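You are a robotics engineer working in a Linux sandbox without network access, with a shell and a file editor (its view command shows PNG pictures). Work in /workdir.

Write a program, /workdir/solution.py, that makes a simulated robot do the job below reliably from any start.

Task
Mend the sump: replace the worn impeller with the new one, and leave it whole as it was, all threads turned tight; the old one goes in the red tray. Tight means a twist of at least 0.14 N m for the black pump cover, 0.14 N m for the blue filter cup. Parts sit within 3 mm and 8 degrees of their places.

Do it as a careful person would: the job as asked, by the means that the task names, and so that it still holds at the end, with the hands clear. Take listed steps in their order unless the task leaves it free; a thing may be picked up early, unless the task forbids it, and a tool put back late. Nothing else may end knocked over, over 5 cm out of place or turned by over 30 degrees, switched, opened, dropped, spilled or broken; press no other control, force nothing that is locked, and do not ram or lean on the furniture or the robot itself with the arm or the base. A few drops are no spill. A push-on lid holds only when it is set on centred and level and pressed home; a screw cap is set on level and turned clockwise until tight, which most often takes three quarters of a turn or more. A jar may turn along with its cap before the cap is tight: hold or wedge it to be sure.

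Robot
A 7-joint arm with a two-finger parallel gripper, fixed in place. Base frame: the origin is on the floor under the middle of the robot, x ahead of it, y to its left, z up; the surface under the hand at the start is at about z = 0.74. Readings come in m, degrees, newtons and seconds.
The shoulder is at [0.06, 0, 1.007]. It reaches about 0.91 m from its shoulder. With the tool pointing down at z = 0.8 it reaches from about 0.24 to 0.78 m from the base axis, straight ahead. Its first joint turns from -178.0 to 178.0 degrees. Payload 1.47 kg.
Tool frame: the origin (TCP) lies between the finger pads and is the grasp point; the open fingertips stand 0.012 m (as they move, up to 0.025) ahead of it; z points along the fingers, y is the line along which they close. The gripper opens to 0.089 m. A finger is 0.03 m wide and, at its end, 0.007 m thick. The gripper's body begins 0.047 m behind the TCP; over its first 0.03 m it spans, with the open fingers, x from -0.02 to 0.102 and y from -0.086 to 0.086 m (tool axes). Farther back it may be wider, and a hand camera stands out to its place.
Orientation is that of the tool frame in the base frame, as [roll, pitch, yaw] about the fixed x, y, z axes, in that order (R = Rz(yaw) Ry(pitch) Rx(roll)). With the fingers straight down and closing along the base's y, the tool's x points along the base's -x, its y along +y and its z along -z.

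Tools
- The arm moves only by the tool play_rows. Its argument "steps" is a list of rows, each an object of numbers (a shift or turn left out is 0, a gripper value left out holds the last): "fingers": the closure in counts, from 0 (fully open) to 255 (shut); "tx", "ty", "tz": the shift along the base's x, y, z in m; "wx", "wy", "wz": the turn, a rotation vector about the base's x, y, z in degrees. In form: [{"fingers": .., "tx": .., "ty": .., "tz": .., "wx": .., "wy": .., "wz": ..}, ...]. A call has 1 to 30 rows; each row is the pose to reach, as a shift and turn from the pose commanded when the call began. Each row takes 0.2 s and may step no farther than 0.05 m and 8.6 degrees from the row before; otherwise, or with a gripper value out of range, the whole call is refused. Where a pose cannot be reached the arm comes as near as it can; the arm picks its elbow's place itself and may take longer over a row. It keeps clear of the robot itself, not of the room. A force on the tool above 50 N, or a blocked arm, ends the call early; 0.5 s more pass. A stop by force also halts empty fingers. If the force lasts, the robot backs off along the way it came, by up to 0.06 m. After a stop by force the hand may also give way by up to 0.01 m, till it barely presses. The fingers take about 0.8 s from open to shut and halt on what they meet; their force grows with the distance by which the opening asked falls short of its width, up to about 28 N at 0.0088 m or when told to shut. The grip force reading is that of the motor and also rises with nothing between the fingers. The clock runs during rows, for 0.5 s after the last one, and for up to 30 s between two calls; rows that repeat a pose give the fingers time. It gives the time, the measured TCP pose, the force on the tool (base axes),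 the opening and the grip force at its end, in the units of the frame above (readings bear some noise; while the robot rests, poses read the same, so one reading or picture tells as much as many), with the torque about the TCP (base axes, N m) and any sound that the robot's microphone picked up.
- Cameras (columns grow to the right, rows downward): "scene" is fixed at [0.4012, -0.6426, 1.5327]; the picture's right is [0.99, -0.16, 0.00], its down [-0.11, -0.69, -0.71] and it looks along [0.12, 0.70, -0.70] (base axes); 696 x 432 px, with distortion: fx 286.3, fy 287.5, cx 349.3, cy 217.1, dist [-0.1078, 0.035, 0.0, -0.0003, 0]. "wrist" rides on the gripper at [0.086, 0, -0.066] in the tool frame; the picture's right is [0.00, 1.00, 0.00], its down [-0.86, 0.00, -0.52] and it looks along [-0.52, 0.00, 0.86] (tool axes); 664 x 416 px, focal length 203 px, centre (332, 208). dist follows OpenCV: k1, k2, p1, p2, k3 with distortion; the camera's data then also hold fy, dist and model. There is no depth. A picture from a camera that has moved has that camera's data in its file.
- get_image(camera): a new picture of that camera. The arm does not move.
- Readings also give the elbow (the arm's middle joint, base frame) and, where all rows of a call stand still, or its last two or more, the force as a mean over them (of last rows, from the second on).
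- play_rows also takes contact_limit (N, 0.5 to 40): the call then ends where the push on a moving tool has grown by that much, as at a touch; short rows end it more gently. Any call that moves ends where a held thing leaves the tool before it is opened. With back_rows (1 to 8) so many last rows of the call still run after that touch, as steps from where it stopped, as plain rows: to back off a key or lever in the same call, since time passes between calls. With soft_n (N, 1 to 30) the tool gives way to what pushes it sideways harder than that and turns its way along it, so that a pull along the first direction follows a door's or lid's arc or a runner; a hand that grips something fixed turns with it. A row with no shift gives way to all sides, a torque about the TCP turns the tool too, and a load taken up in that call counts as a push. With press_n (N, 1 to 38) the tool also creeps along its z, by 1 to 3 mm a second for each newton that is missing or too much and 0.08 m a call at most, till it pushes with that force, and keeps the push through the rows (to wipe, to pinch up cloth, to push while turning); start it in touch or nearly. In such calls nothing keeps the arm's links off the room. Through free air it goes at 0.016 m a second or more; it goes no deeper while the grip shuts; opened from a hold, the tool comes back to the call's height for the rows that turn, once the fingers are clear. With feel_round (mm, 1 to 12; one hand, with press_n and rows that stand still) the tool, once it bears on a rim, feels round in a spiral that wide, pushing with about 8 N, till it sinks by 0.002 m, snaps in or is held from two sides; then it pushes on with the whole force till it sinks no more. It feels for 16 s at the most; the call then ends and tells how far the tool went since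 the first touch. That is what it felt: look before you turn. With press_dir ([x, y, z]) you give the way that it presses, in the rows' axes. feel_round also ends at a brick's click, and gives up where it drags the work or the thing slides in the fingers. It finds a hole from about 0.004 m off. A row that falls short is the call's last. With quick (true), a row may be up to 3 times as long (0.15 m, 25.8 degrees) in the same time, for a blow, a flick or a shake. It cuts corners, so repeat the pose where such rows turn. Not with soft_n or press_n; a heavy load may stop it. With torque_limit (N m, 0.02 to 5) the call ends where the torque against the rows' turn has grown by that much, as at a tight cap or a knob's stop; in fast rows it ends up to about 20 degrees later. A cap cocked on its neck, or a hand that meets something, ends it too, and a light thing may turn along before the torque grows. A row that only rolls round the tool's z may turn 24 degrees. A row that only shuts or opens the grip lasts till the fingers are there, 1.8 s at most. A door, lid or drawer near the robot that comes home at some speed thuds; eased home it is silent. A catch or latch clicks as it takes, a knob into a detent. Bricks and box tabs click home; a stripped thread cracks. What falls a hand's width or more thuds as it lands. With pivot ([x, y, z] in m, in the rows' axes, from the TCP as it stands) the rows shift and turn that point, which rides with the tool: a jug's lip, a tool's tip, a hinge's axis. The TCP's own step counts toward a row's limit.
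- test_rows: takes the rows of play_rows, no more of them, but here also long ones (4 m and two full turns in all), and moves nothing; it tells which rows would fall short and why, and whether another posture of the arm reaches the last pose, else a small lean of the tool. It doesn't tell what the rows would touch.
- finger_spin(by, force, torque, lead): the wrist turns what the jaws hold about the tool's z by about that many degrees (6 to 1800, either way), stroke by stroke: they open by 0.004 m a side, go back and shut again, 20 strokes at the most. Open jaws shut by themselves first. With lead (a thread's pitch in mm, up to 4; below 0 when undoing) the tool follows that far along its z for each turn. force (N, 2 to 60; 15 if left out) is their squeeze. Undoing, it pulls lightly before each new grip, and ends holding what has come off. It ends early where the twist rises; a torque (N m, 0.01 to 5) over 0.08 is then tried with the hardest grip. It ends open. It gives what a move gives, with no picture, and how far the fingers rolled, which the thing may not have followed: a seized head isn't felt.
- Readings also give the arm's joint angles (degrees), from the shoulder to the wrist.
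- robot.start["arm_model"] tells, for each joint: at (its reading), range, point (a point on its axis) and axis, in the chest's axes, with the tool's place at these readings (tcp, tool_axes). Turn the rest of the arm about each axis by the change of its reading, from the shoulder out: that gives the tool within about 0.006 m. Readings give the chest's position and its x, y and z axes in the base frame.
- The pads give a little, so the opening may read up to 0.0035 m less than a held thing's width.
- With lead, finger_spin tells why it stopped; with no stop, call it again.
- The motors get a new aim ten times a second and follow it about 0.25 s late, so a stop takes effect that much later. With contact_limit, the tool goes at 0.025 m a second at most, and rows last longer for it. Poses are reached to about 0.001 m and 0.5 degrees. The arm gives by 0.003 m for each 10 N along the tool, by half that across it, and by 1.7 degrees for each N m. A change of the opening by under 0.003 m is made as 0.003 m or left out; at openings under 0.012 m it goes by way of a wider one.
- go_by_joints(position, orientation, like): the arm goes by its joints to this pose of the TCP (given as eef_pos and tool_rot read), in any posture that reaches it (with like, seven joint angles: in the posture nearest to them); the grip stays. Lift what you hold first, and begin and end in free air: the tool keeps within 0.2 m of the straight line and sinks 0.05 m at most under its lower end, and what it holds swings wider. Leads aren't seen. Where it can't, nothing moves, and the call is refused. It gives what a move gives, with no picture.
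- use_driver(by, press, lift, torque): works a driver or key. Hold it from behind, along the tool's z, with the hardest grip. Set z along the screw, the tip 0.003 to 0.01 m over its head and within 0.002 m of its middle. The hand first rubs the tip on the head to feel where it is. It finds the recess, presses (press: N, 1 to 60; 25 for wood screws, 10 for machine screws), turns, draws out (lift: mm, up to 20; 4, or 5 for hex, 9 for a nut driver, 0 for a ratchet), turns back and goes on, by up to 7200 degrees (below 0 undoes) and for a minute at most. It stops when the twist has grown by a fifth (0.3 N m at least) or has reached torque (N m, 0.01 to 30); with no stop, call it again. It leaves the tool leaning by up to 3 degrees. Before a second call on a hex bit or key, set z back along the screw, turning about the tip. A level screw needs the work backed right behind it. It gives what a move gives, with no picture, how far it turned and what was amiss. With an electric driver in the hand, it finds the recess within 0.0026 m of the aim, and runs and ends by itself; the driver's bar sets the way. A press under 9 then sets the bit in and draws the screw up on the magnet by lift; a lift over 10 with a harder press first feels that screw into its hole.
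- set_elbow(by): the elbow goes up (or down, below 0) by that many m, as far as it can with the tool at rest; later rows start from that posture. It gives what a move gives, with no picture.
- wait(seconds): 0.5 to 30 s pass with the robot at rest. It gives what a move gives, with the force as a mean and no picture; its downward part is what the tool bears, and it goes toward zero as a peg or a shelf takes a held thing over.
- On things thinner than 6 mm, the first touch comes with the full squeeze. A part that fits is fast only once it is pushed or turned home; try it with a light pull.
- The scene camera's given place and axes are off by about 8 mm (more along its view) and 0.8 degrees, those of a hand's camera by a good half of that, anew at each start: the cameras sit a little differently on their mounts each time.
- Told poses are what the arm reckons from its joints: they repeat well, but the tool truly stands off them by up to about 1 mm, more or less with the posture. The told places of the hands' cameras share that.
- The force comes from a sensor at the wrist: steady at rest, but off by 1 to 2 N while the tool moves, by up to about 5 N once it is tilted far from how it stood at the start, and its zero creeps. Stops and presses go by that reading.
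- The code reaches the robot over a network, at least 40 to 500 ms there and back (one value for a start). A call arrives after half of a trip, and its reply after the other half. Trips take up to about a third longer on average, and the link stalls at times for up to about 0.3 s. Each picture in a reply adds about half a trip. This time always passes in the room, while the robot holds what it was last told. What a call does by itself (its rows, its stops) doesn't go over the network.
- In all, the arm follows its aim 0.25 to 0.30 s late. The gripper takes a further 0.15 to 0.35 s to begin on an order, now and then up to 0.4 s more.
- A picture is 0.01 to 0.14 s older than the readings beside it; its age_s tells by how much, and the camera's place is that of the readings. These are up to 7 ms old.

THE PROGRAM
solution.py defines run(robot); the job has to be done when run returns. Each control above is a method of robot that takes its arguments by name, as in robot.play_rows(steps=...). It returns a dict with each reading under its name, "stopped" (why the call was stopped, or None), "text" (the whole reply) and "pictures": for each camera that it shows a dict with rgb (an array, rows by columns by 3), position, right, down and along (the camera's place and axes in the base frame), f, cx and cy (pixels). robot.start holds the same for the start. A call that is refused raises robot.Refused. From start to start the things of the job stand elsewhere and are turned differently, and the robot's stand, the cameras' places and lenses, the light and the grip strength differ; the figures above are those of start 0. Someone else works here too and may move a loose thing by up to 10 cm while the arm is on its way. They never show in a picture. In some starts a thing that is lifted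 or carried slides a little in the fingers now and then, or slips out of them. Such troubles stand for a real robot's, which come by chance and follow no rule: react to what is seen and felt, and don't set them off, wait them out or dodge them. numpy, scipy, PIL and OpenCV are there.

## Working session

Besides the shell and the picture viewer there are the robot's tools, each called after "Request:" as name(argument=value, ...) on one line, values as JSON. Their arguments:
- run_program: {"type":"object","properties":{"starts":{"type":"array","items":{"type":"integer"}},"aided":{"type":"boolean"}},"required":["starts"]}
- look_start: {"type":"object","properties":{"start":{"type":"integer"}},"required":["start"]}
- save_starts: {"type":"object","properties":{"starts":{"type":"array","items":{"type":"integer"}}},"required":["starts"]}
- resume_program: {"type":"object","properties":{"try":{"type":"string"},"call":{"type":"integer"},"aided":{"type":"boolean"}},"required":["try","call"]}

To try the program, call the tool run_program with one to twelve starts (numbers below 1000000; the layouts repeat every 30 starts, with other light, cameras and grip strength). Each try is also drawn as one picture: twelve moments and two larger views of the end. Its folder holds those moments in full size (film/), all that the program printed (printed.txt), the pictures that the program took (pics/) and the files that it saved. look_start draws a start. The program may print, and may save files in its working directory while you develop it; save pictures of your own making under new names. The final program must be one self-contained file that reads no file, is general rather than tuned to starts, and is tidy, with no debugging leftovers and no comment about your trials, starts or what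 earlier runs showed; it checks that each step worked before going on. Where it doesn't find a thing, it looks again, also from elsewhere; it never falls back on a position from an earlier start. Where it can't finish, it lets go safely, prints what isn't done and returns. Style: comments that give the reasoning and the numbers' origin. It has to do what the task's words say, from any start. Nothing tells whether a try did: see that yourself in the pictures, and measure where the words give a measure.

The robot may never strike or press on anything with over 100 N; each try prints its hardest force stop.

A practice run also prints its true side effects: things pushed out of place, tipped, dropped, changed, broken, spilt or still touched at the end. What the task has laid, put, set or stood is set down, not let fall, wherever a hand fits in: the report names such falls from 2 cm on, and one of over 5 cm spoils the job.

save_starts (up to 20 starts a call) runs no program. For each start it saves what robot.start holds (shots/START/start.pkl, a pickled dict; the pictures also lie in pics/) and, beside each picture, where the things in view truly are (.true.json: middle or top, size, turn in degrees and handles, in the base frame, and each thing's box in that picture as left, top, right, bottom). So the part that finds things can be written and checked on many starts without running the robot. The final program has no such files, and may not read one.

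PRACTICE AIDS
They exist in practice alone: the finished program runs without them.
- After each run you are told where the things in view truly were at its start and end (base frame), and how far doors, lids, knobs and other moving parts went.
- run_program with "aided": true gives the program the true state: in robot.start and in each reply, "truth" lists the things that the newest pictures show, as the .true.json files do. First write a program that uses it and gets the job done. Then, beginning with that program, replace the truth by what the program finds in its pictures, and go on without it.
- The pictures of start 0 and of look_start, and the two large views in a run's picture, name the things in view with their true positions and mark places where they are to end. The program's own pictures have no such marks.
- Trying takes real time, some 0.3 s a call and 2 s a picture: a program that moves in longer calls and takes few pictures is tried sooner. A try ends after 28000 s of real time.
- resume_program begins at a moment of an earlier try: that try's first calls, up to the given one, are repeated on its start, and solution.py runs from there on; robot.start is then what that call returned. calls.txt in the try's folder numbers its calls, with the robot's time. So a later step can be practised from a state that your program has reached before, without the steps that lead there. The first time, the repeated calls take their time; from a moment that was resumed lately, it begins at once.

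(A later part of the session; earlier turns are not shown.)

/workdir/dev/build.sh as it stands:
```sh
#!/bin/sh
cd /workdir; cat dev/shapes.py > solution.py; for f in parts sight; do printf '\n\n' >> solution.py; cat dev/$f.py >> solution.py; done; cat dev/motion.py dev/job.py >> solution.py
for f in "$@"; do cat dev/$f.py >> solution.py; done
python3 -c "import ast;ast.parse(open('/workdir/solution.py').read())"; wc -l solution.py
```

```bash
cd /workdir/dev; cat job.py
```

```text
BENCH = 0.74
CELL, CORNER, CELLS = 0.004, np.array([-0.1, -1.1]), (330, 550)
CLEAR = 0.015
SURE = 0.33
TIPS = 0.0245
PITCH = 0.004
TIGHT = 0.24
STACK = [CAP, ARM, RING, CUP, SCREEN, COVER]
THREADED = (CUP, COVER)
NEAR, MOVED, ANYWHERE = [0.015, 0.015, 0, 0, 0, 10], [0.13, 0.13, 0, 0, 0, 180], [0.35, 0.8, 0, 0, 0, 0]
SURVEY = [(0.42, -0.2, 1.15, -170), (0.42, 0.2, 1.15, -110), (0.38, -0.4, 1.12, -110), (0.55, 0, 1.12, -20)]
ROUND_THE_SUMP = [(0.01, 0, 0.22, -70), (0.04, 0, 0.28, -135), (0.06, 0.03, 0.23, 10), (0.08, -0.04, 0.29, 100), (0.01, 0, 0.2, 115)]


def hand_points(gap):
    """Points on the hand in the tool's frame: those of the fingers, and those of the body, the camera and the wrist."""
    body = [box(-20, 102, -45, 45, -100, -47), box(-20, 20, -86, 86, -77, -47), Disc(50, -260, -90)]
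    return (np.concatenate([solid.lattice(9 * MM) for solid in fingers(gap)]),
            np.concatenate([solid.lattice(22 * MM) for solid in body]))


def cells(points):
    index = np.clip(np.round((points[..., :2] - CORNER) / CELL).astype(int), 0, np.array(CELLS) - 1)
    return index[..., 0], index[..., 1]


def grown(grid, by):
    size = 2 * int(round(by / CELL)) + 1
    return cv2.dilate(grid.astype(np.float32), cv2.getStructuringElement(cv2.MORPH_ELLIPSE, (size, size)))


def distances(taken):
    return cv2.distanceTransform((~taken).astype(np.uint8), cv2.DIST_L2, 5) * CELL


class Job:
    def __init__(self, robot):
        self.robot, self.arm = robot, Arm(robot)
        self.mount = np.linalg.inv(pose_of(self.arm.stance)) @ camera_pose(robot.start["pictures"]["wrist"])
        self.mount_error, self.wood, self.bench = np.eye(4), None, BENCH
        self.places, self.seats, self.fallen = {}, {}, set()
        self.held = self.in_hand = self.held_look = None
        self.unknown = np.zeros(CELLS, bool)

    # Seeing

    def look(self):
        picture = self.robot.get_image(camera="wrist")["pictures"]["wrist"]
        if self.wood is None:
            self.wood = wood_colour(picture["rgb"])
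        view = View(picture, self.mount, self.arm.gap, self.wood)
        view.camera = view.told @ self.mount_error
        self.arm.stance = stance_of(view.tool, self.arm.stance[3])
        return view

    def locate(self, thing, views, guess, spread):
        """Notes where the thing is, if the pictures show it near the guess, and tells whether they do."""
        spread = [*spread[:5], min(spread[5], thing.period / 2)]
        pose, share = locate(thing, views, guess, spread, others=self.places.items())
        if share > SURE:
            self.places[thing] = pose
        return share > SURE

    def survey(self):
        views = []

        def seek(thing, guess, spread):
            for index in range(len(SURVEY)):
                if index == len(views):
                    stance = np.r_[SURVEY[index], 0, 0]
                    self.arm.adopt(self.robot.go_by_joints(position=list(stance[:3]), orientation=[180, 0, stance[3]],
                                                           like=[bearing(stance), 0, 0, 90, 0, 90, bearing(stance) - stance[3]]))
                    self.arm.move(stance, gap=WIDEST)
                    views.append(self.look())
                views[index].camera = views[index].told @ self.mount_error
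                if self.locate(thing, [views[index]], guess, spread):
                    return self.places[thing]
            raise Trouble(f"the {thing.name} is nowhere to be seen")

        cup = seek(CUP, frame([0.6, 0, BENCH + CUP.seat[2, 3]]), ANYWHERE)
        seek(ARM, frame([*cup[:2, 3], BENCH + ARM.seat[2, 3]]), [0.09, 0.09, 0, 0, 0, 90])
        close = self.measure_sump()
        self.rise(self.bench + 0.3)
        for thing in (TRAY, NEW):
            seek(thing, frame([0.6, 0, self.bench]), [*ANYWHERE[:5], 90 * (thing is TRAY)])
        ground = np.stack([*np.meshgrid(*[CORNER[k] + CELL * np.arange(CELLS[k]) for k in (0, 1)], indexing="ij"), np.full(CELLS, self.bench)], -1)
        bare = np.max([sample(view.likeness("wood"), view.project(ground)) for view in views + close], axis=0) > 0.4
        known = self.heights(0.03) > self.bench
        self.unknown = cv2.morphologyEx((~bare & ~known).astype(np.uint8), cv2.MORPH_OPEN, np.ones((5, 5))) > 0

    def measure_sump(self):
        centre, views = self.places[ARM][:3, 3], []
        for back, aside, height, yaw in ROUND_THE_SUMP:
            place = carried(frame([*centre[:2], BENCH], (0, 0, bearing(centre))), np.array([-back, aside, height]))
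            self.arm.move(np.r_[place, bearing(centre) + yaw, 0, 0])
            views.append(self.look())
        self.calibrate(views)
        self.bench = self.touch_cap() - CAP.height - CAP.seat[2, 3]
        self.calibrate(views)
        if not self.locate(CUP, views, frame([*self.places[CUP][:2, 3], self.bench + CUP.seat[2, 3]]), [0.025, 0.025, 0, 0, 0, 90]):
            raise Trouble("the filter cup is not where it seemed to be")
        way = self.places[CUP][:2, 3] - self.places[BOWL][:2, 3]
        self.places[BOWL] = frame(self.places[BOWL][:3, 3], (0, 0, np.degrees(np.arctan2(way[1], way[0])) + 90))
        for thing in (*STACK, WORN, NEW):
            yaw = heading(self.places[thing]) - heading(self.places[BOWL]) if thing in (ARM, CUP) else 0
            self.seats[thing] = self.places[BOWL] @ thing.seat @ frame(turn=(0, 0, nearest(yaw, 0, 180)))
        self.places.update({thing: self.seats[thing] for thing in (*STACK, WORN)})
        return views

    def calibrate(self, views):
        arm = frame([0, 0, self.bench + ARM.seat[2, 3] - self.places[ARM][2, 3]]) @ self.places[ARM]
        slopes, shifts = [], []
        for view in views:
            view.camera = view.told
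            pose, share = locate(ARM, [view], arm, [0.025, 0.025, 0.025, 0, 0, 5])
            if share > SURE:
                slopes.append(np.c_[-view.told[:3, :3], np.eye(3)[:, :2]])
                shifts.append(pose[:3, 3] - arm[:3, 3])
                yaw = heading(pose)
        if len(slopes) < 3:
            raise Trouble("the sump does not show clearly enough")
        rough = np.linalg.lstsq(np.concatenate(slopes), np.concatenate(shifts), rcond=None)[0]

        def arrange(x):
            sump = frame([*(arm[:2, 3] + rough[3:] + x[6:8]), self.bench], (0, 0, yaw + x[8]))
            return frame(rough[:3] + x[:3], x[3:6]), [(BOWL, sump), (ARM, sump @ ARM.seat), (CAP, sump @ CAP.seat)]

        screen = [(SCREEN, arrange(np.zeros(9))[1][0][1] @ SCREEN.seat)]
        x, share = adjust(views, arrange, [0.005] * 3 + [1] * 3 + [0.005] * 2 + [2], screen, (3, 3, 2, 1.5, 1.5))
        if share < SURE:
            raise Trouble("the pictures of the sump do not agree")
        self.mount_error, things = arrange(x)
        self.places.update(things)

    def find(self, thing):
        """Looks for a thing from above the place where it was last."""
        guess = self.places[thing]
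        for height, turn in ((0.16, 0), (0.26, 80), (0.26, -80)):
            view = self.look_over(guess[:3, 3], max(self.bench + height, guess[2, 3] + thing.height + 0.06), turn)
            standing = frame([*guess[:2, 3], self.bench], (0, 0, heading(guess)))
            if self.locate(thing, [view], guess, NEAR) or self.locate(thing, [view], standing, MOVED):
                return self.places[thing]
            if thing in self.fallen and self.locate(thing, [view], self.seats[thing], NEAR):
                return self.places[thing]
        raise Trouble(f"the {thing.name} is not to be found")

    def look_over(self, place, z, turn=0):
        stance = np.r_[place[:2], z, bearing(place) + np.clip(-70 + turn, -150, 150), 0, 0]
        for _ in range(40):
            if not reachable(stance + UP * 0.02):
                stance[:2] += 0.03 * ([0.45, 0] - stance[:2])
        self.travel(stance)
        return self.look()

    # Moving among the things

    def heights(self, margin, but=None):
        """A map of how high the known things stand, each widened by the margin."""
        tops = np.full(CELLS, self.bench)
        for thing, pose in self.places.items():
            if thing is not but:
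                points = carried(pose, thing.flesh)
                np.maximum.at(tops, cells(points), points[:, 2])
        return grown(tops, margin) if margin else tops

    def rise(self, z):
        if z > self.arm.stance[2] + MM:
            self.arm.move(self.arm.stance + UP * (z - self.arm.stance[2]), step=0.02)

    def travel(self, goal, gap=None):
        """Goes to the goal, or as near above it as is clear of everything, and no higher on the way than it must."""
        points = np.concatenate([*hand_points(self.arm.gap), *hand_points(gap or self.arm.gap)[:1]])
        if self.held:
            points = np.r_[points, carried(self.in_hand, np.r_[self.held.flesh[:1500], [[0, 0, 0]]])]
        tops = self.heights(CLEAR)
        path = line(self.arm.stance, goal, 0.01, 4)
        for stance in path:
            swept = carried(pose_of(stance), points)
            stance[2] += max(0, np.max(tops[cells(swept)] - swept[:, 2]) + CLEAR)
        index = np.arange(len(path))
        path[:, 2] = np.max(path[:, 2] - 0.015 * np.abs(index[:, None] - index), axis=1)
        self.rise(path[0, 2])
        rows = path[(len(path) - 1) % 2::2]
        why = self.arm.follow(rows, gap=gap)
        if why and np.linalg.norm(self.arm.stance[:3] - rows[-1, :3]) > 0.005:
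            raise Trouble(f"the way was not free ({why})")
        if self.held and self.arm.gap < self.held.width - 0.005:
            raise Slipped("the fingers have shut")

    def crowding(self, stance, gap, tops):
        """How far the hand would come into the room that it should leave round things (m)."""
        tips, body = (carried(pose_of(stance), points) for points in hand_points(gap))
        return (max(0, np.max(tops[0][cells(tips)] - tips[:, 2])) + max(0, np.max(tops[1][cells(body)] - body[:, 2]) + 0.005)
                + 0.01 * np.mean(tops[2][cells(body)]))

    def room(self, but=None):
        return self.heights(0.004, but), self.heights(CLEAR, but), grown(self.unknown, 0.02)

    def free_spot(self, thing, near):
        """The pose on bare bench nearest to `near` that leaves room for the hand round the thing."""
        tops = self.heights(0, but=thing)
        taken, tall = distances((tops > self.bench) | self.unknown), distances((tops > self.bench + 0.05) | self.unknown)
        spots = np.stack(np.meshgrid(np.arange(0.3, 0.7, 0.01), np.arange(-0.7, 0.7, 0.01)), -1).reshape(-1, 2)
        turned = frame(turn=(0, 0, heading(self.seats[thing])))
        outline = carried(turned, thing.edges[:, 0])[:, :2]
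        reach = np.linalg.norm(spots - SHOULDER[:2], axis=1)
        lack = (np.maximum(0, 0.06 - taken[cells(spots[:, None] + outline)].min(axis=1)) + np.maximum(0, 0.125 - tall[cells(spots)])
                + np.maximum(0, np.abs(reach - 0.46) - 0.14))
        best = np.argmin(20 * lack + np.linalg.norm(spots - near[:2], axis=1))
        if lack[best] > 0.04:
            raise Trouble(f"there is no room on the bench for the {thing.name}")
        return frame([*spots[best], self.bench]) @ turned

    # Taking hold and letting go

    def plan_grip(self, thing):
        pose, gap, room, options = self.places[thing], thing.width + 0.018, self.room(but=thing), []
        for lean in range(0, 45, 4):
            for turn in range(-180, 180, min(thing.period, 180) // (1 + 3 * (thing.period == 60)) or 15):
                hold = thing.hold + 0.015 * np.sin(np.radians(lean)) + TIPS * (np.cos(np.radians(lean)) - 1)
                stance = stance_of(pose @ frame([0, 0, hold], (0, 0, turn)) @ frame(turn=(0, -lean, 0)) @ frame(turn=(180, 0, 0)))
                if reachable(stance + UP * 0.05):
                    wound = abs(stance[3] - bearing(stance) + 40)
                    options.append((self.crowding(stance, gap, room) + 2e-4 * lean + 2e-6 * abs(turn) + 1e-5 * max(0, wound - 90), lean, turn, stance))
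            if options and lean == 0:
                break
        if not options or min(option[0] for option in options) > 0.02:
            raise Trouble(f"the hand cannot get at the {thing.name}")
        return min(options, key=lambda option: option[0])[-1]

    def grip(self, thing):
        self.find(thing)
        stance = self.plan_grip(thing)
        hold = np.linalg.inv(self.places[thing]) @ pose_of(stance)
        top = carried(self.places[thing], thing.flesh)[:, 2].max()
        self.travel(stance + UP * max(0.03, top + TIPS + CLEAR - stance[2]), gap=thing.width + 0.018)
        if not self.locate(thing, [self.look()], self.places[thing], [0.006, 0.006, 0, 0, 0, 4]):
            raise Trouble(f"the {thing.name} has moved")
        stance = stance_of(self.places[thing] @ hold, stance[3])
        self.arm.move(stance + UP * (self.arm.stance[2] - stance[2]))
        self.arm.lower(stance[2])
        if self.arm.stance[2] > stance[2] + 0.002:
            raise Trouble(f"the fingers met something on their way to the {thing.name}")
        self.arm.fingers(0)
        view = self.look()
        if abs(self.arm.gap - thing.width) > 0.004 or not self.locate(thing, [view], self.places[thing], [0.004, 0.004, 0, 0, 0, 4]):
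            self.arm.fingers(thing.width + 0.018)
            raise Trouble(f"the fingers did not get the {thing.name}")
        pose = self.places.pop(thing)
        self.fallen.discard(thing)
        self.held, self.in_hand, self.held_look = thing, np.linalg.inv(view.tool) @ pose, likeness_of(thing, view, pose)

    def held_pose(self):
        return pose_of(self.arm.stance) @ self.in_hand

    def check_hold(self):
        """Looks how the held thing sits in the fingers now. Tells whether that could be seen."""
        view = self.look()
        spread = [0.01, 0.001, 0.012, 1.5, 8, 10]
        pose, share = locate(self.held_look, [view], view.tool @ self.in_hand, spread, view.tool @ frame([0, 0, 0.018]))
        if share > SURE:
            self.in_hand = np.linalg.inv(view.tool) @ pose
        return share > SURE

    def let_go(self, pose=None):
        thing, self.held = self.held, None
        self.places[thing] = self.held_pose() if pose is None else pose
        self.arm.fingers(thing.width + 0.018)

    def stance_for(self, pose):
        """The stance that gives the held thing this pose, or one that looks the same."""
        room, options = self.room(), []
        for turn in range(0, 360, self.held.period or 15):
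            stance = stance_of(pose @ frame(turn=(0, 0, turn)) @ np.linalg.inv(self.in_hand))
            if reachable(stance):
                options.append((self.crowding(stance, self.held.width + 0.018, room) + 1e-5 * min(turn, 360 - turn), stance))
        if not options:
            raise Trouble(f"the arm cannot bring the {self.held.name} there")
        return min(options, key=lambda option: option[0])[1]

    def set_down(self, z):
        """Lowers the held thing until what is under it, at about this height, bears it, and lets go."""
        lowest = carried(self.held_pose(), self.held.flesh)[:, 2].min()
        if not self.arm.lower(self.arm.stance[2] - (lowest - z) - 0.012, force=3):
            raise Trouble(f"nothing bears the {self.held.name}")
        self.let_go(frame([*self.held_pose()[:2, 3], z], (0, 0, heading(self.held_pose()))))

    def park(self):
        thing = self.held
        spot = self.free_spot(thing, self.held_pose()[:3, 3])
        self.travel(self.stance_for(spot) + UP * 0.025)
        self.set_down(self.bench)
        self.find(thing)

    def on_seat(self, thing):
        return np.linalg.norm(self.places[thing][:2, 3] - self.seats[thing][:2, 3]) < 0.004

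    def pick(self, thing):
        """Takes a thing, standing upright, with the fingers pointing straight down."""
        for _ in range(4):
            self.grip(thing)
            if thing in THREADED and np.linalg.norm(self.held_pose()[:2, 3] - self.seats[thing][:2, 3]) < 0.004:
                self.unscrew()
            if np.linalg.norm(self.arm.stance[4:]) < 3:
                return
            self.park()
        raise Trouble(f"the {thing.name} will not stand upright")

    # Threads

    def wind(self, degrees, step=8, **options):
        """Turns the held thing anticlockwise (clockwise if below 0) along its thread, taking a new grip half a turn back
        whenever the wrist nears its limit. Returns how far it turned."""
        way, turned = np.sign(degrees), 0
        while way * (degrees - turned) > 0.1:
            start = self.arm.stance
            free = 135 - way * (start[3] - bearing(start))
            if free < min(30, abs(degrees - turned)):
                self.regrip(-180 * way)
                continue
            stroke = way * min(abs(degrees - turned), free)
            why = self.arm.move(start + [0, 0, PITCH * stroke / 360, stroke, 0, 0], turn=step, **options)
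            turned += self.arm.stance[3] - start[3]
            if why:
                break
        return turned

    def regrip(self, turn):
        start = self.arm.stance
        self.arm.fingers(self.held.width + 0.014)
        self.arm.move(start + UP * 0.022)
        self.arm.move(self.arm.stance + [0, 0, 0, turn, 0, 0])
        self.arm.lower(start[2])
        if self.arm.stance[2] > start[2] + 0.002:
            raise Slipped("the fingers met something on their way to a new grip")
        self.arm.fingers(0)
        self.in_hand = frame(turn=(0, 0, turn)) @ self.in_hand
        if abs(self.arm.gap - self.held.width) > 0.004:
            raise Slipped("the new grip missed")

    def comes_free(self):
        """Pulls by 5 mm: a part that is free comes along, one on its thread holds the yielding arm back."""
        start, z = self.arm.stance, self.arm.now["eef_pos"][2]
        self.arm.move(start + UP * 0.005)
        if self.arm.now["eef_pos"][2] - z > 0.003:
            return True
        self.arm.move(start)
        return False

    def unscrew(self):
        for degrees in (372, 60, 120, 240):
            if self.comes_free():
                break
            self.wind(degrees)
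        else:
            self.let_go()
            raise Trouble("the thread does not come undone")

    def tighten(self, thing):
        self.grip(thing)
        if self.arm.stance[3] + 180 < bearing(self.arm.stance) + 135:
            self.regrip(180)
        self.arm.move(self.arm.stance - UP * 0.002)
        turned = self.wind(-310, torque_limit=0.3)
        twist = 0
        while twist < TIGHT and turned > -720:
            step = self.wind(-40, step=2, torque_limit=0.18)
            turned += step
            for _ in range(30 if step > -39.5 or abs(self.arm.now["moment"][2]) > 0.12 else 0):
                self.arm.move(self.arm.stance - [0, 0, 0, 0.5, 0, 0])
                turned, twist = turned - 0.5, self.arm.now["moment"][2]
                if twist >= TIGHT:
                    break
        self.let_go(frame([*self.seats[thing][:3, 3]], (0, 0, heading(self.held_pose()))))
        print(f"{thing.name}: turned by {-turned:.0f} degrees to {twist:.2f} N m")
        if twist < TIGHT or turned > -270:
            raise Trouble(f"the {thing.name} did not draw up on its thread")

    # The steps of the job

    def take_off(self, thing):
        self.pick(thing)
        self.park()

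    def discard(self, thing):
        self.find(TRAY)
        self.pick(thing)
        for _ in range(3):
            tray = self.places[TRAY]
            for lean in range(0, 50, 3):
                stance = np.r_[tray[:3, 3], bearing(tray[:3, 3]), frame(turn=(0, 0, bearing(tray[:3, 3])))[:2, :2] @ [0, -lean]]
                stance[:3] += tray[:3, 3] + [0, 0, 0.055] - carried(pose_of(stance) @ self.in_hand, thing.middle)
                if reachable(stance + UP * 0.02):
                    break
            self.travel(stance)
            view = self.look()
            if not self.locate(TRAY, [view], tray, MOVED):
                self.find(TRAY)
            elif np.linalg.norm(self.places[TRAY][:2, 3] - tray[:2, 3]) < 0.005:
                break
        self.set_down(self.bench + 0.004)
        self.find(TRAY)
        self.find(thing)
        if np.abs(carried(np.linalg.inv(self.places[TRAY]), self.places[thing][:3, 3])[:2]).max() > 0.035:
            raise Trouble(f"the {thing.name} is not in the tray")

    def sinks_to(self, z):
        """Lowers the held thing until its foot is at z, feeling round for the hole wherever it comes to bear on a rim."""
        slack = 0.0015 if self.held in THREADED else 0.004
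        left = np.inf
        for _ in range(4):
            self.arm.lower(self.arm.stance[2] - (self.held_pose()[2, 3] - z) - 0.003)
            before, left = left, self.held_pose()[2, 3] - z
            if left < slack or left > before - 0.0015:
                break
            self.arm.play([{"tz": 0.0}] * 5, press_n=8, feel_round=3)
        return left < 0.004

    def put_on(self, thing):
        seat = frame([0, 0, PITCH * (thing in THREADED)]) @ self.seats[thing]
        self.pick(thing)
        first = self.stance_for(seat)
        seat = seat @ frame(turn=(0, 0, nearest(0, heading(pose_of(first) @ self.in_hand) - heading(seat), thing.period or 1)))
        way = np.sign(bearing(first) - first[3]) or 1
        for key in (0, 60, 120, 60, 0) if thing is NEW else (0, 0):
            target = seat @ frame(turn=(0, 0, way * key))
            self.travel(stance_of(target @ np.linalg.inv(self.in_hand)) + UP * 0.02)
            if not self.check_hold():
                break
            stance = stance_of(target @ np.linalg.inv(self.in_hand), self.arm.stance[3])
            self.arm.move(stance + UP * (self.held_pose()[2, 3] - target[2, 3]))
            if self.sinks_to(target[2, 3]):
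                self.let_go(target)
                self.check_seat(thing, target)
                if thing in THREADED:
                    self.tighten(thing)
                return
        self.park()
        raise Trouble(f"the {thing.name} did not go on")

    def check_seat(self, thing, seat):
        views = [self.look_over(seat[:3, 3], seat[2, 3] + thing.height + 0.06, turn) for turn in (0, 110)]
        pose, share = locate(thing, views, seat, [0.004, 0.004, 0.012, 5, 5, 6], others=self.places.items())
        off = np.linalg.inv(seat) @ pose
        if share < SURE or np.linalg.norm(off[:3, 3]) > 0.003 or tilt(off) > 4:
            self.places[thing] = pose
            raise Trouble(f"the {thing.name} does not sit right")

    def touch_cap(self):
        """The height of the hub cap's top, felt with the shut fingertips."""
        cap = self.places[CAP][:3, 3]
        self.travel(np.r_[cap + [0, 0, CAP.height + TIPS + CLEAR], bearing(cap) - 70, 0, 0], gap=0)
        self.arm.fingers(0)
        if not self.arm.lower(cap[2] + CAP.height + TIPS - 0.015):
            raise Trouble("the hub cap is not under the fingers")
        return self.arm.now["eef_pos"][2] - TIPS

    def press_cap(self):
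        def snapped():
            return any("snap" in sound for sound in self.arm.sounds)

        self.arm.sounds.clear()
        self.put_on(CAP)
        self.touch_cap()
        start = self.arm.stance
        while not snapped() and np.linalg.norm(self.arm.now["contact_force"]) < 42 and self.arm.stance[2] > start[2] - 0.04:
            if self.arm.move(self.arm.stance - UP * 0.003):
                break
        self.arm.move(start + UP * 0.02)
        if not snapped() and self.touch_cap() > self.seats[CAP][2, 3] + CAP.height + 0.0005:
            raise Trouble("the hub cap did not snap home")

    def attempt(self, step, *things):
        for tries_left in range(5, -1, -1):
            try:
                self.empty_hand()
                return step(*things)
            except Trouble as trouble:
                if isinstance(trouble, Slipped) and self.held:
                    print(f"The {self.held.name} left the fingers.")
                    self.fallen.add(self.held)
                    self.let_go()
                else:
                    print(f"Trouble: {trouble}.")
                if not tries_left:
                    raise

    def empty_hand(self):
        if self.held:
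            self.park()

    def steps(self):
        return [("finding the sump, the tray and the new impeller", self.survey),
                *[(f"taking off the {thing.name}", self.take_off, thing) for thing in STACK],
                ("laying the worn impeller in the red tray", self.discard, WORN),
                *[(f"fitting the {thing.name}", self.put_on, thing) for thing in (NEW, *STACK[:0:-1])],
                ("fitting the red hub cap and pressing it home", self.press_cap)]

    def stand_clear(self):
        try:
            self.empty_hand()
        except (Trouble, self.robot.Refused):
            if self.held:
                self.arm.lower(self.bench)
                self.let_go()
        self.rise(self.bench + 0.25)


def run(robot):
    job = Job(robot)
    steps = job.steps()
    try:
        while steps:
            job.attempt(*steps[0][1:])
            steps.pop(0)
        print("The sump is mended and whole; the worn impeller lies in the red tray.")
    except (Trouble, robot.Refused) as trouble:
        print(f"Giving up: {trouble}. Not done: " + "; ".join(step[0] for step in steps) + ".")
    job.stand_clear()
```

```bash
cd /workdir/dev; cat harness.py ds.py t1.py
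```

```text
# ---------------- dev harness ----------------
import pickle, time, traceback
_NAMES={t.name:t for t in (CAP,ARM,RING,CUP,SCREEN,COVER,WORN,NEW,TRAY)}
_log=open('events.txt','w'); _st=dict(n=0,t=0,truth={},data=[],job=None,drop=None)
def _say(*x): print(f"[{_st['n']} {_st['t']:.0f}]",*x,file=_log); _log.flush()
class _Spy:
    def __init__(s,r): s.r=r; s.start=r.start; s.Refused=r.Refused
    def __getattr__(s,name):
        def call(**kw):
            rep=getattr(s.r,name)(**kw); _st['n']+=1; _st['t']=rep.get('t',_st['t'])
            for t in rep.get('truth',[]): _st['truth'][t['name']]=t
            if name=='get_image':
                j=_st['job']; pic=dict(rep['pictures']['wrist']); pic['rgb']=cv2.imencode('.png',pic['rgb'])[1]
                _st['data'].append(dict(call=_st['n'],pic=pic,truth=rep.get('truth',[]),gap=j.arm.gap,mount=j.mount,err=j.mount_error,wood=j.wood,bench=j.bench,places={t.name:p for t,p in j.places.items()},held=j.held and j.held.name))
            elif rep['stopped'] or 'heard' in rep['text'] or 'out of reach' in rep['text']:
                _say('   ',{k:v for k,v in kw.items() if k!='steps'},str(rep['stopped'])[:70],[l for l in rep['text'].splitlines() if 'heard' in l or 'out of reach' in l],rep['eef_pos'],rep['contact_force'])
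            return rep
        return call
_locate=locate
def locate(thing,views,pose,spread,axes=None,others=()):
    t0=time.time(); p,q=_locate(thing,views,pose,spread,axes,others); T=_st['truth'].get(thing.name); c=carried(p,thing.middle)
    _say('  loc',thing.name.split()[-1],len(views),'sp',spread[0],'q %.2f'%q,c.round(4).tolist(),'yaw %.1f tilt %.1f'%(heading(p),tilt(p)),'d',((c-carried(pose,thing.middle))*1e3).round(1).tolist(),'err %s y %s t %s'%(((c-T['centre'])*1e3).round(1).tolist(),T['yaw'],T['tilt']) if T else '','%.1fs'%(time.time()-t0))
    return p,q
def _wrap(name):
    f=getattr(Job,name)
    def g(self,*a,**k):
        _say('>',name,*[x.name for x in a if isinstance(x,Thing)])
        try: r=f(self,*a,**k)
        except Trouble as e: _say('!',name,e); raise
        if name in('sinks_to','comes_free','touch_cap','wind','plan_grip'): _say('<',name,np.round(r,4),'left %.4f'%(self.held_pose()[2,3]-a[0]) if name=='sinks_to' else '')
        return r
    setattr(Job,name,g)
for _n in 'survey take_off discard put_on press_cap tighten sinks_to comes_free touch_cap wind plan_grip park check_seat'.split(): _wrap(_n)
_init=Job.__init__
def _i(self,r): _init(self,r); _st['job']=self
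Job.__init__=_i
_run=run
def run(robot):
    try: _run(_Spy(robot))
    finally:
        pickle.dump(_st['data'],open('data.pkl','wb')); j=_st['job']; cv2.imwrite('map.png',np.dstack([j.unknown*255,np.clip((j.heights(0)-j.bench)*3000,0,255),j.unknown*0]).astype(np.uint8))
import pickle,glob,cv2,numpy as np
NAMES=dict(cap='red hub cap',arm='grey spray arm',ring='yellow bearing ring',cup='blue filter cup',screen='steel screen',cover='black pump cover',worn='worn impeller',new='new impeller',tray='red tray',leaflet='sump leaflet')
RUNS=['020_start5','020_start7']+['021_start%d'%s for s in (0,8,9,10,11,12,13,14,15,16)]
def load(run):
    d=pickle.load(open(f'/workdir/runs/{run}/data.pkl','rb'))
    for e in d:
        e['pic']['rgb']=cv2.imdecode(e['pic']['rgb'],1)
        e['T']={k:t for t in e.get('truth',[]) for k,n in NAMES.items() if t['name']==n}
    return d
def sheet(ims,cols,out='/tmp/m.png',sc=1):
    ims=[cv2.resize(i,None,fx=sc,fy=sc,interpolation=cv2.INTER_CUBIC) if sc!=1 else i for i in ims]
    h=max(i.shape[0] for i in ims); w=max(i.shape[1] for i in ims); W=np.zeros((h*((len(ims)+cols-1)//cols),w*cols,3),np.uint8)
    for k,i in enumerate(ims): W[(k//cols)*h:(k//cols)*h+i.shape[0],(k%cols)*w:(k%cols)*w+i.shape[1]]=i if i.ndim==3 else i[...,None]
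    cv2.imwrite(out,W[...,::-1])
import sys,time; sys.path.insert(0,'/workdir/dev')
from ds import *
for f in ('shapes','parts','sight'): exec(open(f'/workdir/dev/{f}.py').read())
np.set_printoptions(precision=2,suppress=True,linewidth=170)
PART=dict(cap=CAP,arm=ARM,ring=RING,cup=CUP,screen=SCREEN,cover=COVER,worn=WORN,new=NEW,tray=TRAY)
def tool_of(e):
    T=frame(e['now']['eef_pos']); T[:3,:3]=Rotation.from_euler('xyz',e['now']['tool_rot'],degrees=True).as_matrix(); return T
def views_of(d):
    w=wood_colour(d[0]['pic']['rgb'])
    for e in d: e['v']=View(e['pic'],np.linalg.inv(tool_of(d[0]))@camera_pose(d[0]['pic']),e['now']['finger_gap'],w)
def true_sump(d): 
    c=[e['T']['cap']['centre'] for e in d if 'cap' in e['T']][0]; return frame([c[0],c[1],0.74],(0,0,-90))
def true_pose(e,k):
    t=e['T'][k]; return frame([*t['centre'][:2],t['foot_top_z'][0]],(0,0,t['yaw']))
def calib(d,S=None,reaches=(6,4,3,2,1.5,1.5),sel=None):
    S=true_sump(d) if S is None else S
    def arrange(x):
        s=S@frame([x[6],x[7],0],(0,0,x[8]))
        return frame(x[:3],x[3:6]),[(BOWL,s),(CAP,s@CAP.seat),(SCREEN,s@SCREEN.seat),(CUP,s@CUP.seat@frame(turn=(0,0,x[9]))),(ARM,s@ARM.seat@frame(turn=(0,0,x[10])))]
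    V=[e['v'] for e in d if e['tag']=='calib']
    x,q=adjust(V if sel is None else [V[i] for i in sel],arrange,[.005]*3+[1]*3+[.01,.01,5,5,5],reaches=reaches)
    m,things=arrange(x)
    for e in d: e['v'].camera=e['v'].told@m
    return x,q,things
def draw(v,things,sc=3,others=(),half=70,centre=None,reach=None):
    im=cv2.resize(np.clip(v.rgb*1.15,0,255).astype(np.uint8),None,fx=sc,fy=sc,interpolation=cv2.INTER_CUBIC); allp=[]
    for t,p in things:
        ed=v.visible(t,p,[*things,*others]); px=v.project(carried(p,ed[:,0])); allp.append(px)
        for q in px: cv2.circle(im,tuple(np.round((q+.5)*sc-.5).astype(int).tolist()),1,(0,255,0),-1)
    c=v.project(carried(things[0][1],np.array([[0,0,things[0][0].height*.5]])))[0] if centre is None else np.array(centre)
    x,y=np.clip(np.round(c-half).astype(int),0,v.size-2*half)*sc
    return im[y:y+2*half*sc,x:x+2*half*sc]
```

```bash
cd /workdir; sh dev/build.sh harness
```

```text
1078 solution.py
```

Request:
run_program(starts=[2], aided=true)

```text
start 2: the program crashed; ended at 139 s after 73 calls; force stops 0; side effects: sump cup is still touched; picture: runs/022_start2/film.png
truly, at the start (base frame, m): new impeller middle [0.549, -0.4, 0.752], turned 24.0 degrees; steel screen middle [0.65, -0.26, 0.821], turned -90.0 degrees; grey spray arm middle [0.65, -0.26, 0.864], turned -90.0 degrees; black pump cover middle [0.65, -0.26, 0.83], turned -90.0 degrees; blue filter cup middle [0.584, -0.26, 0.805], turned -90.0 degrees; red hub cap middle [0.65, -0.26, 0.882], turned -90.0 degrees; sump tray top [0.76, 0.04, 0.744], turned -90.0 degrees
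truly, at the end (base frame, m): new impeller middle [0.549, -0.4, 0.752], turned 24.0 degrees; steel screen middle [0.65, -0.26, 0.821], turned -90.0 degrees; yellow bearing ring middle [0.599, -0.04, 0.746], turned -75.0 degrees; grey spray arm middle [0.44, -0.451, 0.748], turned -90.0 degrees; black pump cover middle [0.65, -0.26, 0.83], turned -90.0 degrees; blue filter cup middle [0.584, -0.26, 0.805], turned -90.0 degrees; red hub cap middle [0.429, -0.211, 0.748], turned -90.0 degrees; sump tray top [0.76, 0.04, 0.744], turned -90.0 degrees; red tray middle [0.76, 0.04, 0.752], turned -90.0 degrees
Traceback (most recent call last):
  File "solution.py", line 1076, in run
    try: _run(_Spy(robot))
         ~~~~^^^^^^^^^^^^^
  File "solution.py", line 1030, in run
    job.attempt(*steps[0][1:])
    ~~~~~~~~~~~^^^^^^^^^^^^^^^
  File "solution.py", line 993, in attempt
    return step(*things)
  File "solution.py", line 1065, in g
    try: r=f(self,*a,**k)
           ~^^^^^^^^^^^^^
  File "solution.py", line 898, in take_off
    self.pick(thing)
    ~~~~~~~~~^^^^^^^
  File "solution.py", line 819, in pick
    self.unscrew()
    ~~~~~~~~~~~~^^
  File "solution.py", line 868, in unscrew
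    if self.comes_free():
       ~~~~~~~~~~~~~~~^^
  File "solution.py", line 1067, in g
    if name in('sinks_to','comes_free','touch_cap','wind','plan_grip'): _say('<',name,np.round(r,4),'left %.4f'%(self.held_pose()[2,3]-a[0]) if name=='sinks_to' else '')
                                                                                      ~~~~~~~~^^^^^
numpy._core._exceptions._UFuncOutputCastingError: Cannot cast ufunc 'multiply' output from dtype('float64') to dtype('bool') with casting rule 'same_kind'
```

```bash
cd /workdir; sed -i 's/np.round(r,4)/np.round(np.array(r,float),4)/' dev/harness.py; sh dev/build.sh harness; cut -c1-200 runs/022_start2/events.txt
```

```text
1078 solution.py
[0 0] > survey
[3 2]   loc cup 1 sp 0.35 q 0.41 [0.5828, -0.2545, 0.8048] yaw 0.0 tilt 0.0 d [-17.2, -254.5, 0.0] err [-1.2, 5.5, -0.2] y -90.0 t 0 1.1s
[3 2]   loc arm 1 sp 0.09 q 0.56 [0.649, -0.2543, 0.864] yaw 90.1 tilt 0.0 d [66.2, 0.2, 0.0] err [-1.0, 5.7, 0.0] y -90.0 t 0 1.1s
[13 22]   loc arm 1 sp 0.025 q 0.51 [0.6442, -0.2636, 0.8657] yaw 90.0 tilt 0.0 d [-4.8, -9.2, 1.7] err [-5.8, -3.6, 1.7] y -90.0 t 0 0.5s
[13 22]   loc arm 1 sp 0.025 q 0.53 [0.6444, -0.256, 0.8666] yaw 90.1 tilt 0.0 d [-4.6, -1.6, 2.6] err [-5.6, 4.0, 2.6] y -90.0 t 0 0.5s
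[13 22]   loc arm 1 sp 0.025 q 0.49 [0.6537, -0.2658, 0.8662] yaw 89.9 tilt 0.0 d [4.7, -11.5, 2.2] err [3.7, -5.8, 2.2] y -90.0 t 0 0.5s
[13 22]   loc arm 1 sp 0.025 q 0.53 [0.6562, -0.2571, 0.8671] yaw 90.3 tilt 0.0 d [7.2, -2.8, 3.1] err [6.2, 2.9, 3.1] y -90.0 t 0 0.5s
[13 22]   loc arm 1 sp 0.025 q 0.33 [0.6551, -0.2604, 0.8639] yaw 90.6 tilt 0.0 d [6.1, -6.1, -0.1] err [5.1, -0.4, -0.1] y -90.0 t 0 0.6s
[13 22] > touch_cap
[17 35]     {'contact_limit': 4} stopped in row 3: the force on the tool changed by as much as was aske [] [0.6507, -0.2603, 0.9149] [-0.1, 0.3, 1.0]
[17 35] < touch_cap 0.8904 
[17 35]   loc arm 1 sp 0.025 q 0.51 [0.6442, -0.2635, 0.8657] yaw 90.0 tilt 0.0 d [-6.0, -3.7, 1.3] err [-5.8, -3.5, 1.7] y -90.0 t 0 0.4s
[17 35]   loc arm 1 sp 0.025 q 0.53 [0.6444, -0.256, 0.8666] yaw 90.1 tilt 0.0 d [-5.9, 3.9, 2.2] err [-5.6, 4.0, 2.6] y -90.0 t 0 0.4s
[17 35]   loc arm 1 sp 0.025 q 0.49 [0.6537, -0.2658, 0.8662] yaw 89.9 tilt 0.0 d [3.4, -6.0, 1.8] err [3.7, -5.8, 2.2] y -90.0 t 0 0.4s
[17 35]   loc arm 1 sp 0.025 q 0.53 [0.6561, -0.257, 0.8673] yaw 90.3 tilt 0.0 d [5.9, 2.8, 2.9] err [6.1, 3.0, 3.3] y -90.0 t 0 0.4s
[17 35]   loc arm 1 sp 0.025 q 0.34 [0.6551, -0.2603, 0.8638] yaw 90.5 tilt 0.0 d [4.8, -0.5, -0.6] err [5.1, -0.3, -0.2] y -90.0 t 0 0.4s
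[17 35]   loc cup 5 sp 0.025 q 0.69 [0.5843, -0.2599, 0.8052] yaw -89.9 tilt 0.0 d [1.5, -5.4, 0.0] err [0.3, 0.1, 0.2] y -90.0 t 0 1.0s
[18 41]   loc tray 1 sp 0.35 q 0.40 [0.762, 0.0386, 0.7529] yaw -89.9 tilt 0.0 d [162.0, 38.6, 0.0] err [2.0, -1.4, 0.9] y -90.0 t 0 1.2s
[18 41]   loc impeller 1 sp 0.35 q 0.39 [0.5492, -0.4004, 0.7529] yaw 0.0 tilt 0.0 d [-50.8, -400.4, 0.0] err [0.2, -0.4, 0.9] y 24.0 t 0 1.1s
[18 41] > take_off red hub cap
[20 46]   loc cap 1 sp 0.015 q 0.61 [0.6503, -0.2594, 0.8819] yaw -89.9 tilt 0.0 d [0.1, 0.4, 0.0] err [0.3, 0.6, -0.1] y -90.0 t 0 0.3s
[20 46] > plan_grip red hub cap
[20 46] < plan_grip [  0.6503  -0.2594   0.9004 -89.9347  -0.       0.    ] 
[22 48]   loc cap 1 sp 0.006 q 0.61 [0.6505, -0.2592, 0.8819] yaw -89.9 tilt 0.0 d [0.2, 0.2, 0.0] err [0.5, 0.8, -0.1] y -90.0 t 0 0.2s
[26 54]   loc cap 1 sp 0.004 q 0.57 [0.6501, -0.2594, 0.8819] yaw -89.9 tilt 0.0 d [-0.4, -0.2, 0.0] err [0.1, 0.6, -0.1] y -90.0 t 0 0.3s
[26 54] > park
[27 57]     {} None ['heard: pop'] [0.6491, -0.2597, 0.9258] [0.1, 0.1, -0.2]
[29 63]     {'contact_limit': 3} stopped in row 4: the force on the tool changed by as much as was aske [] [0.4291, -0.2098, 0.7664] [0.2, 0.0, 0.0]
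[33 68]   loc cap 1 sp 0.015 q 0.50 [0.4294, -0.2094, 0.7489] yaw -89.9 tilt 0.0 d [-0.6, 0.6, 0.0] err [0.4, 1.6, 0.9] y -90.0 t 0 0.4s
[33 68] > take_off grey spray arm
[35 72]   loc arm 1 sp 0.015 q 0.57 [0.6503, -0.2597, 0.8644] yaw -90.2 tilt 0.0 d [0.0, 0.2, 0.0] err [0.3, 0.3, 0.4] y -90.0 t 0 0.4s
[35 72] > plan_grip grey spray arm
[35 72] < plan_grip [  0.6503  -0.2597   0.8824 -90.1923   0.       0.    ] 
[37 75]   loc arm 1 sp 0.006 q 0.56 [0.6504, -0.2598, 0.8644] yaw -89.8 tilt 0.0 d [0.2, -0.2, 0.0] err [0.4, 0.2, 0.4] y -90.0 t 0 0.4s
[41 82]   loc arm 1 sp 0.004 q 0.56 [0.6502, -0.2594, 0.8644] yaw -90.0 tilt 0.0 d [-0.2, 0.4, 0.0] err [0.2, 0.6, 0.4] y -90.0 t 0 0.4s
[41 82] > park
[44 91]     {'contact_limit': 3} stopped in row 4: the force on the tool changed by as much as was aske [] [0.4401, -0.4507, 0.7667] [-0.2, 0.1, 0.3]
[48 96]   loc arm 1 sp 0.015 q 0.55 [0.44, -0.4505, 0.7484] yaw -89.9 tilt 0.0 d [-0.0, -0.5, 0.0] err [-0.0, 0.5, 0.4] y -90.0 t 0 0.7s
[48 96] > take_off yellow bearing ring
[50 101]   loc ring 1 sp 0.015 q 0.68 [0.6503, -0.2598, 0.8504] yaw -89.9 tilt 0.0 d [0.0, 0.0, 0.0] err [0.3, 0.2, 0.4] y -90.0 t 0 0.2s
[50 101] > plan_grip yellow bearing ring
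[50 101] < plan_grip [  0.6503  -0.2598   0.8709 -89.9347  -0.       0.    ] 
[52 104]   loc ring 1 sp 0.006 q 0.66 [0.6502, -0.26, 0.8504] yaw -89.9 tilt 0.0 d [-0.1, -0.1, 0.0] err [0.2, 0.0, 0.4] y -90.0 t 0 0.3s
[56 110]   loc ring 1 sp 0.004 q 0.57 [0.6499, -0.2596, 0.8504] yaw -89.9 tilt 0.0 d [-0.3, 0.3, 0.0] err [0.9, 0.4, 0.4] y -90.0 t 0 0.3s
[56 110] > park
[59 118]     {'contact_limit': 3} stopped in row 4: the force on the tool changed by as much as was aske [] [0.5989, -0.0409, 0.7671] [0.1, 0.0, -0.1]
[63 123]   loc ring 1 sp 0.015 q 0.57 [0.5994, -0.0398, 0.7464] yaw -74.9 tilt 0.0 d [-0.6, 0.2, 0.0] err [0.4, 0.2, 0.4] y -75.0 t 0 0.4s
[63 123] > take_off blue filter cup
[65 127]   loc cup 1 sp 0.015 q 0.69 [0.5843, -0.2595, 0.8052] yaw -91.0 tilt 0.0 d [0.0, 0.4, -0.0] err [0.3, 0.5, 0.1] y -90.0 t 0 0.3s
[65 127] > plan_grip blue filter cup
[65 127] < plan_grip [  0.5843  -0.2595   0.8464 -90.9839   0.       0.    ] 
[67 130]   loc cup 1 sp 0.006 q 0.71 [0.5844, -0.2596, 0.8052] yaw -91.0 tilt 0.0 d [0.2, -0.1, 0.0] err [0.4, 0.4, 0.1] y -90.0 t 0 0.3s
[71 136]   loc cup 1 sp 0.004 q 0.65 [0.5843, -0.2595, 0.8052] yaw -90.6 tilt 0.0 d [-0.2, 0.1, 0.0] err [0.3, 0.5, 0.1] y -90.0 t 0 0.3s
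[71 136] > comes_free
```

Request:
run_program(starts=[2], aided=true)

```text
start 2: the program ran to its end; ended at 808 s after 393 calls; force stops 0; side effects: none; picture: runs/023_start2/film.png
truly, at the start (base frame, m): new impeller middle [0.549, -0.4, 0.752], turned 24.0 degrees; steel screen middle [0.65, -0.26, 0.821], turned -90.0 degrees; grey spray arm middle [0.65, -0.26, 0.864], turned -90.0 degrees; black pump cover middle [0.65, -0.26, 0.83], turned -90.0 degrees; blue filter cup middle [0.584, -0.26, 0.805], turned -90.0 degrees; red hub cap middle [0.65, -0.26, 0.882], turned -90.0 degrees; sump tray top [0.76, 0.04, 0.744], turned -90.0 degrees
truly, at the end (base frame, m): steel screen middle [0.65, -0.261, 0.821], turned -90.0 degrees; yellow bearing ring middle [0.65, -0.261, 0.85], turned -90.0 degrees; grey spray arm middle [0.44, -0.451, 0.748], turned -90.0 degrees; black pump cover middle [0.65, -0.26, 0.83], turned -82.0 degrees; blue filter cup middle [0.584, -0.26, 0.805], turned -81.0 degrees; red hub cap middle [0.429, -0.211, 0.748], turned -90.0 degrees; worn impeller middle [0.76, 0.04, 0.756], turned 3.0 degrees; sump tray top [0.76, 0.04, 0.744], turned -90.0 degrees
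Trouble: the way was not free (out of reach).
Trouble: the new impeller did not go on.
Trouble: the new impeller has moved.
black pump cover: turned by 352 degrees to 0.24 N m
blue filter cup: turned by 351 degrees to 0.24 N m
Trouble: the way was not free (out of reach).
Trouble: the way was not free (out of reach).
Trouble: the way was not free (out of reach).
Trouble: the way was not free (out of reach).
Trouble: the way was not free (out of reach).
Trouble: the way was not free (out of reach).
Giving up: the way was not free (out of reach). Not done: fitting the grey spray arm; fitting the red hub cap and pressing it home.
```

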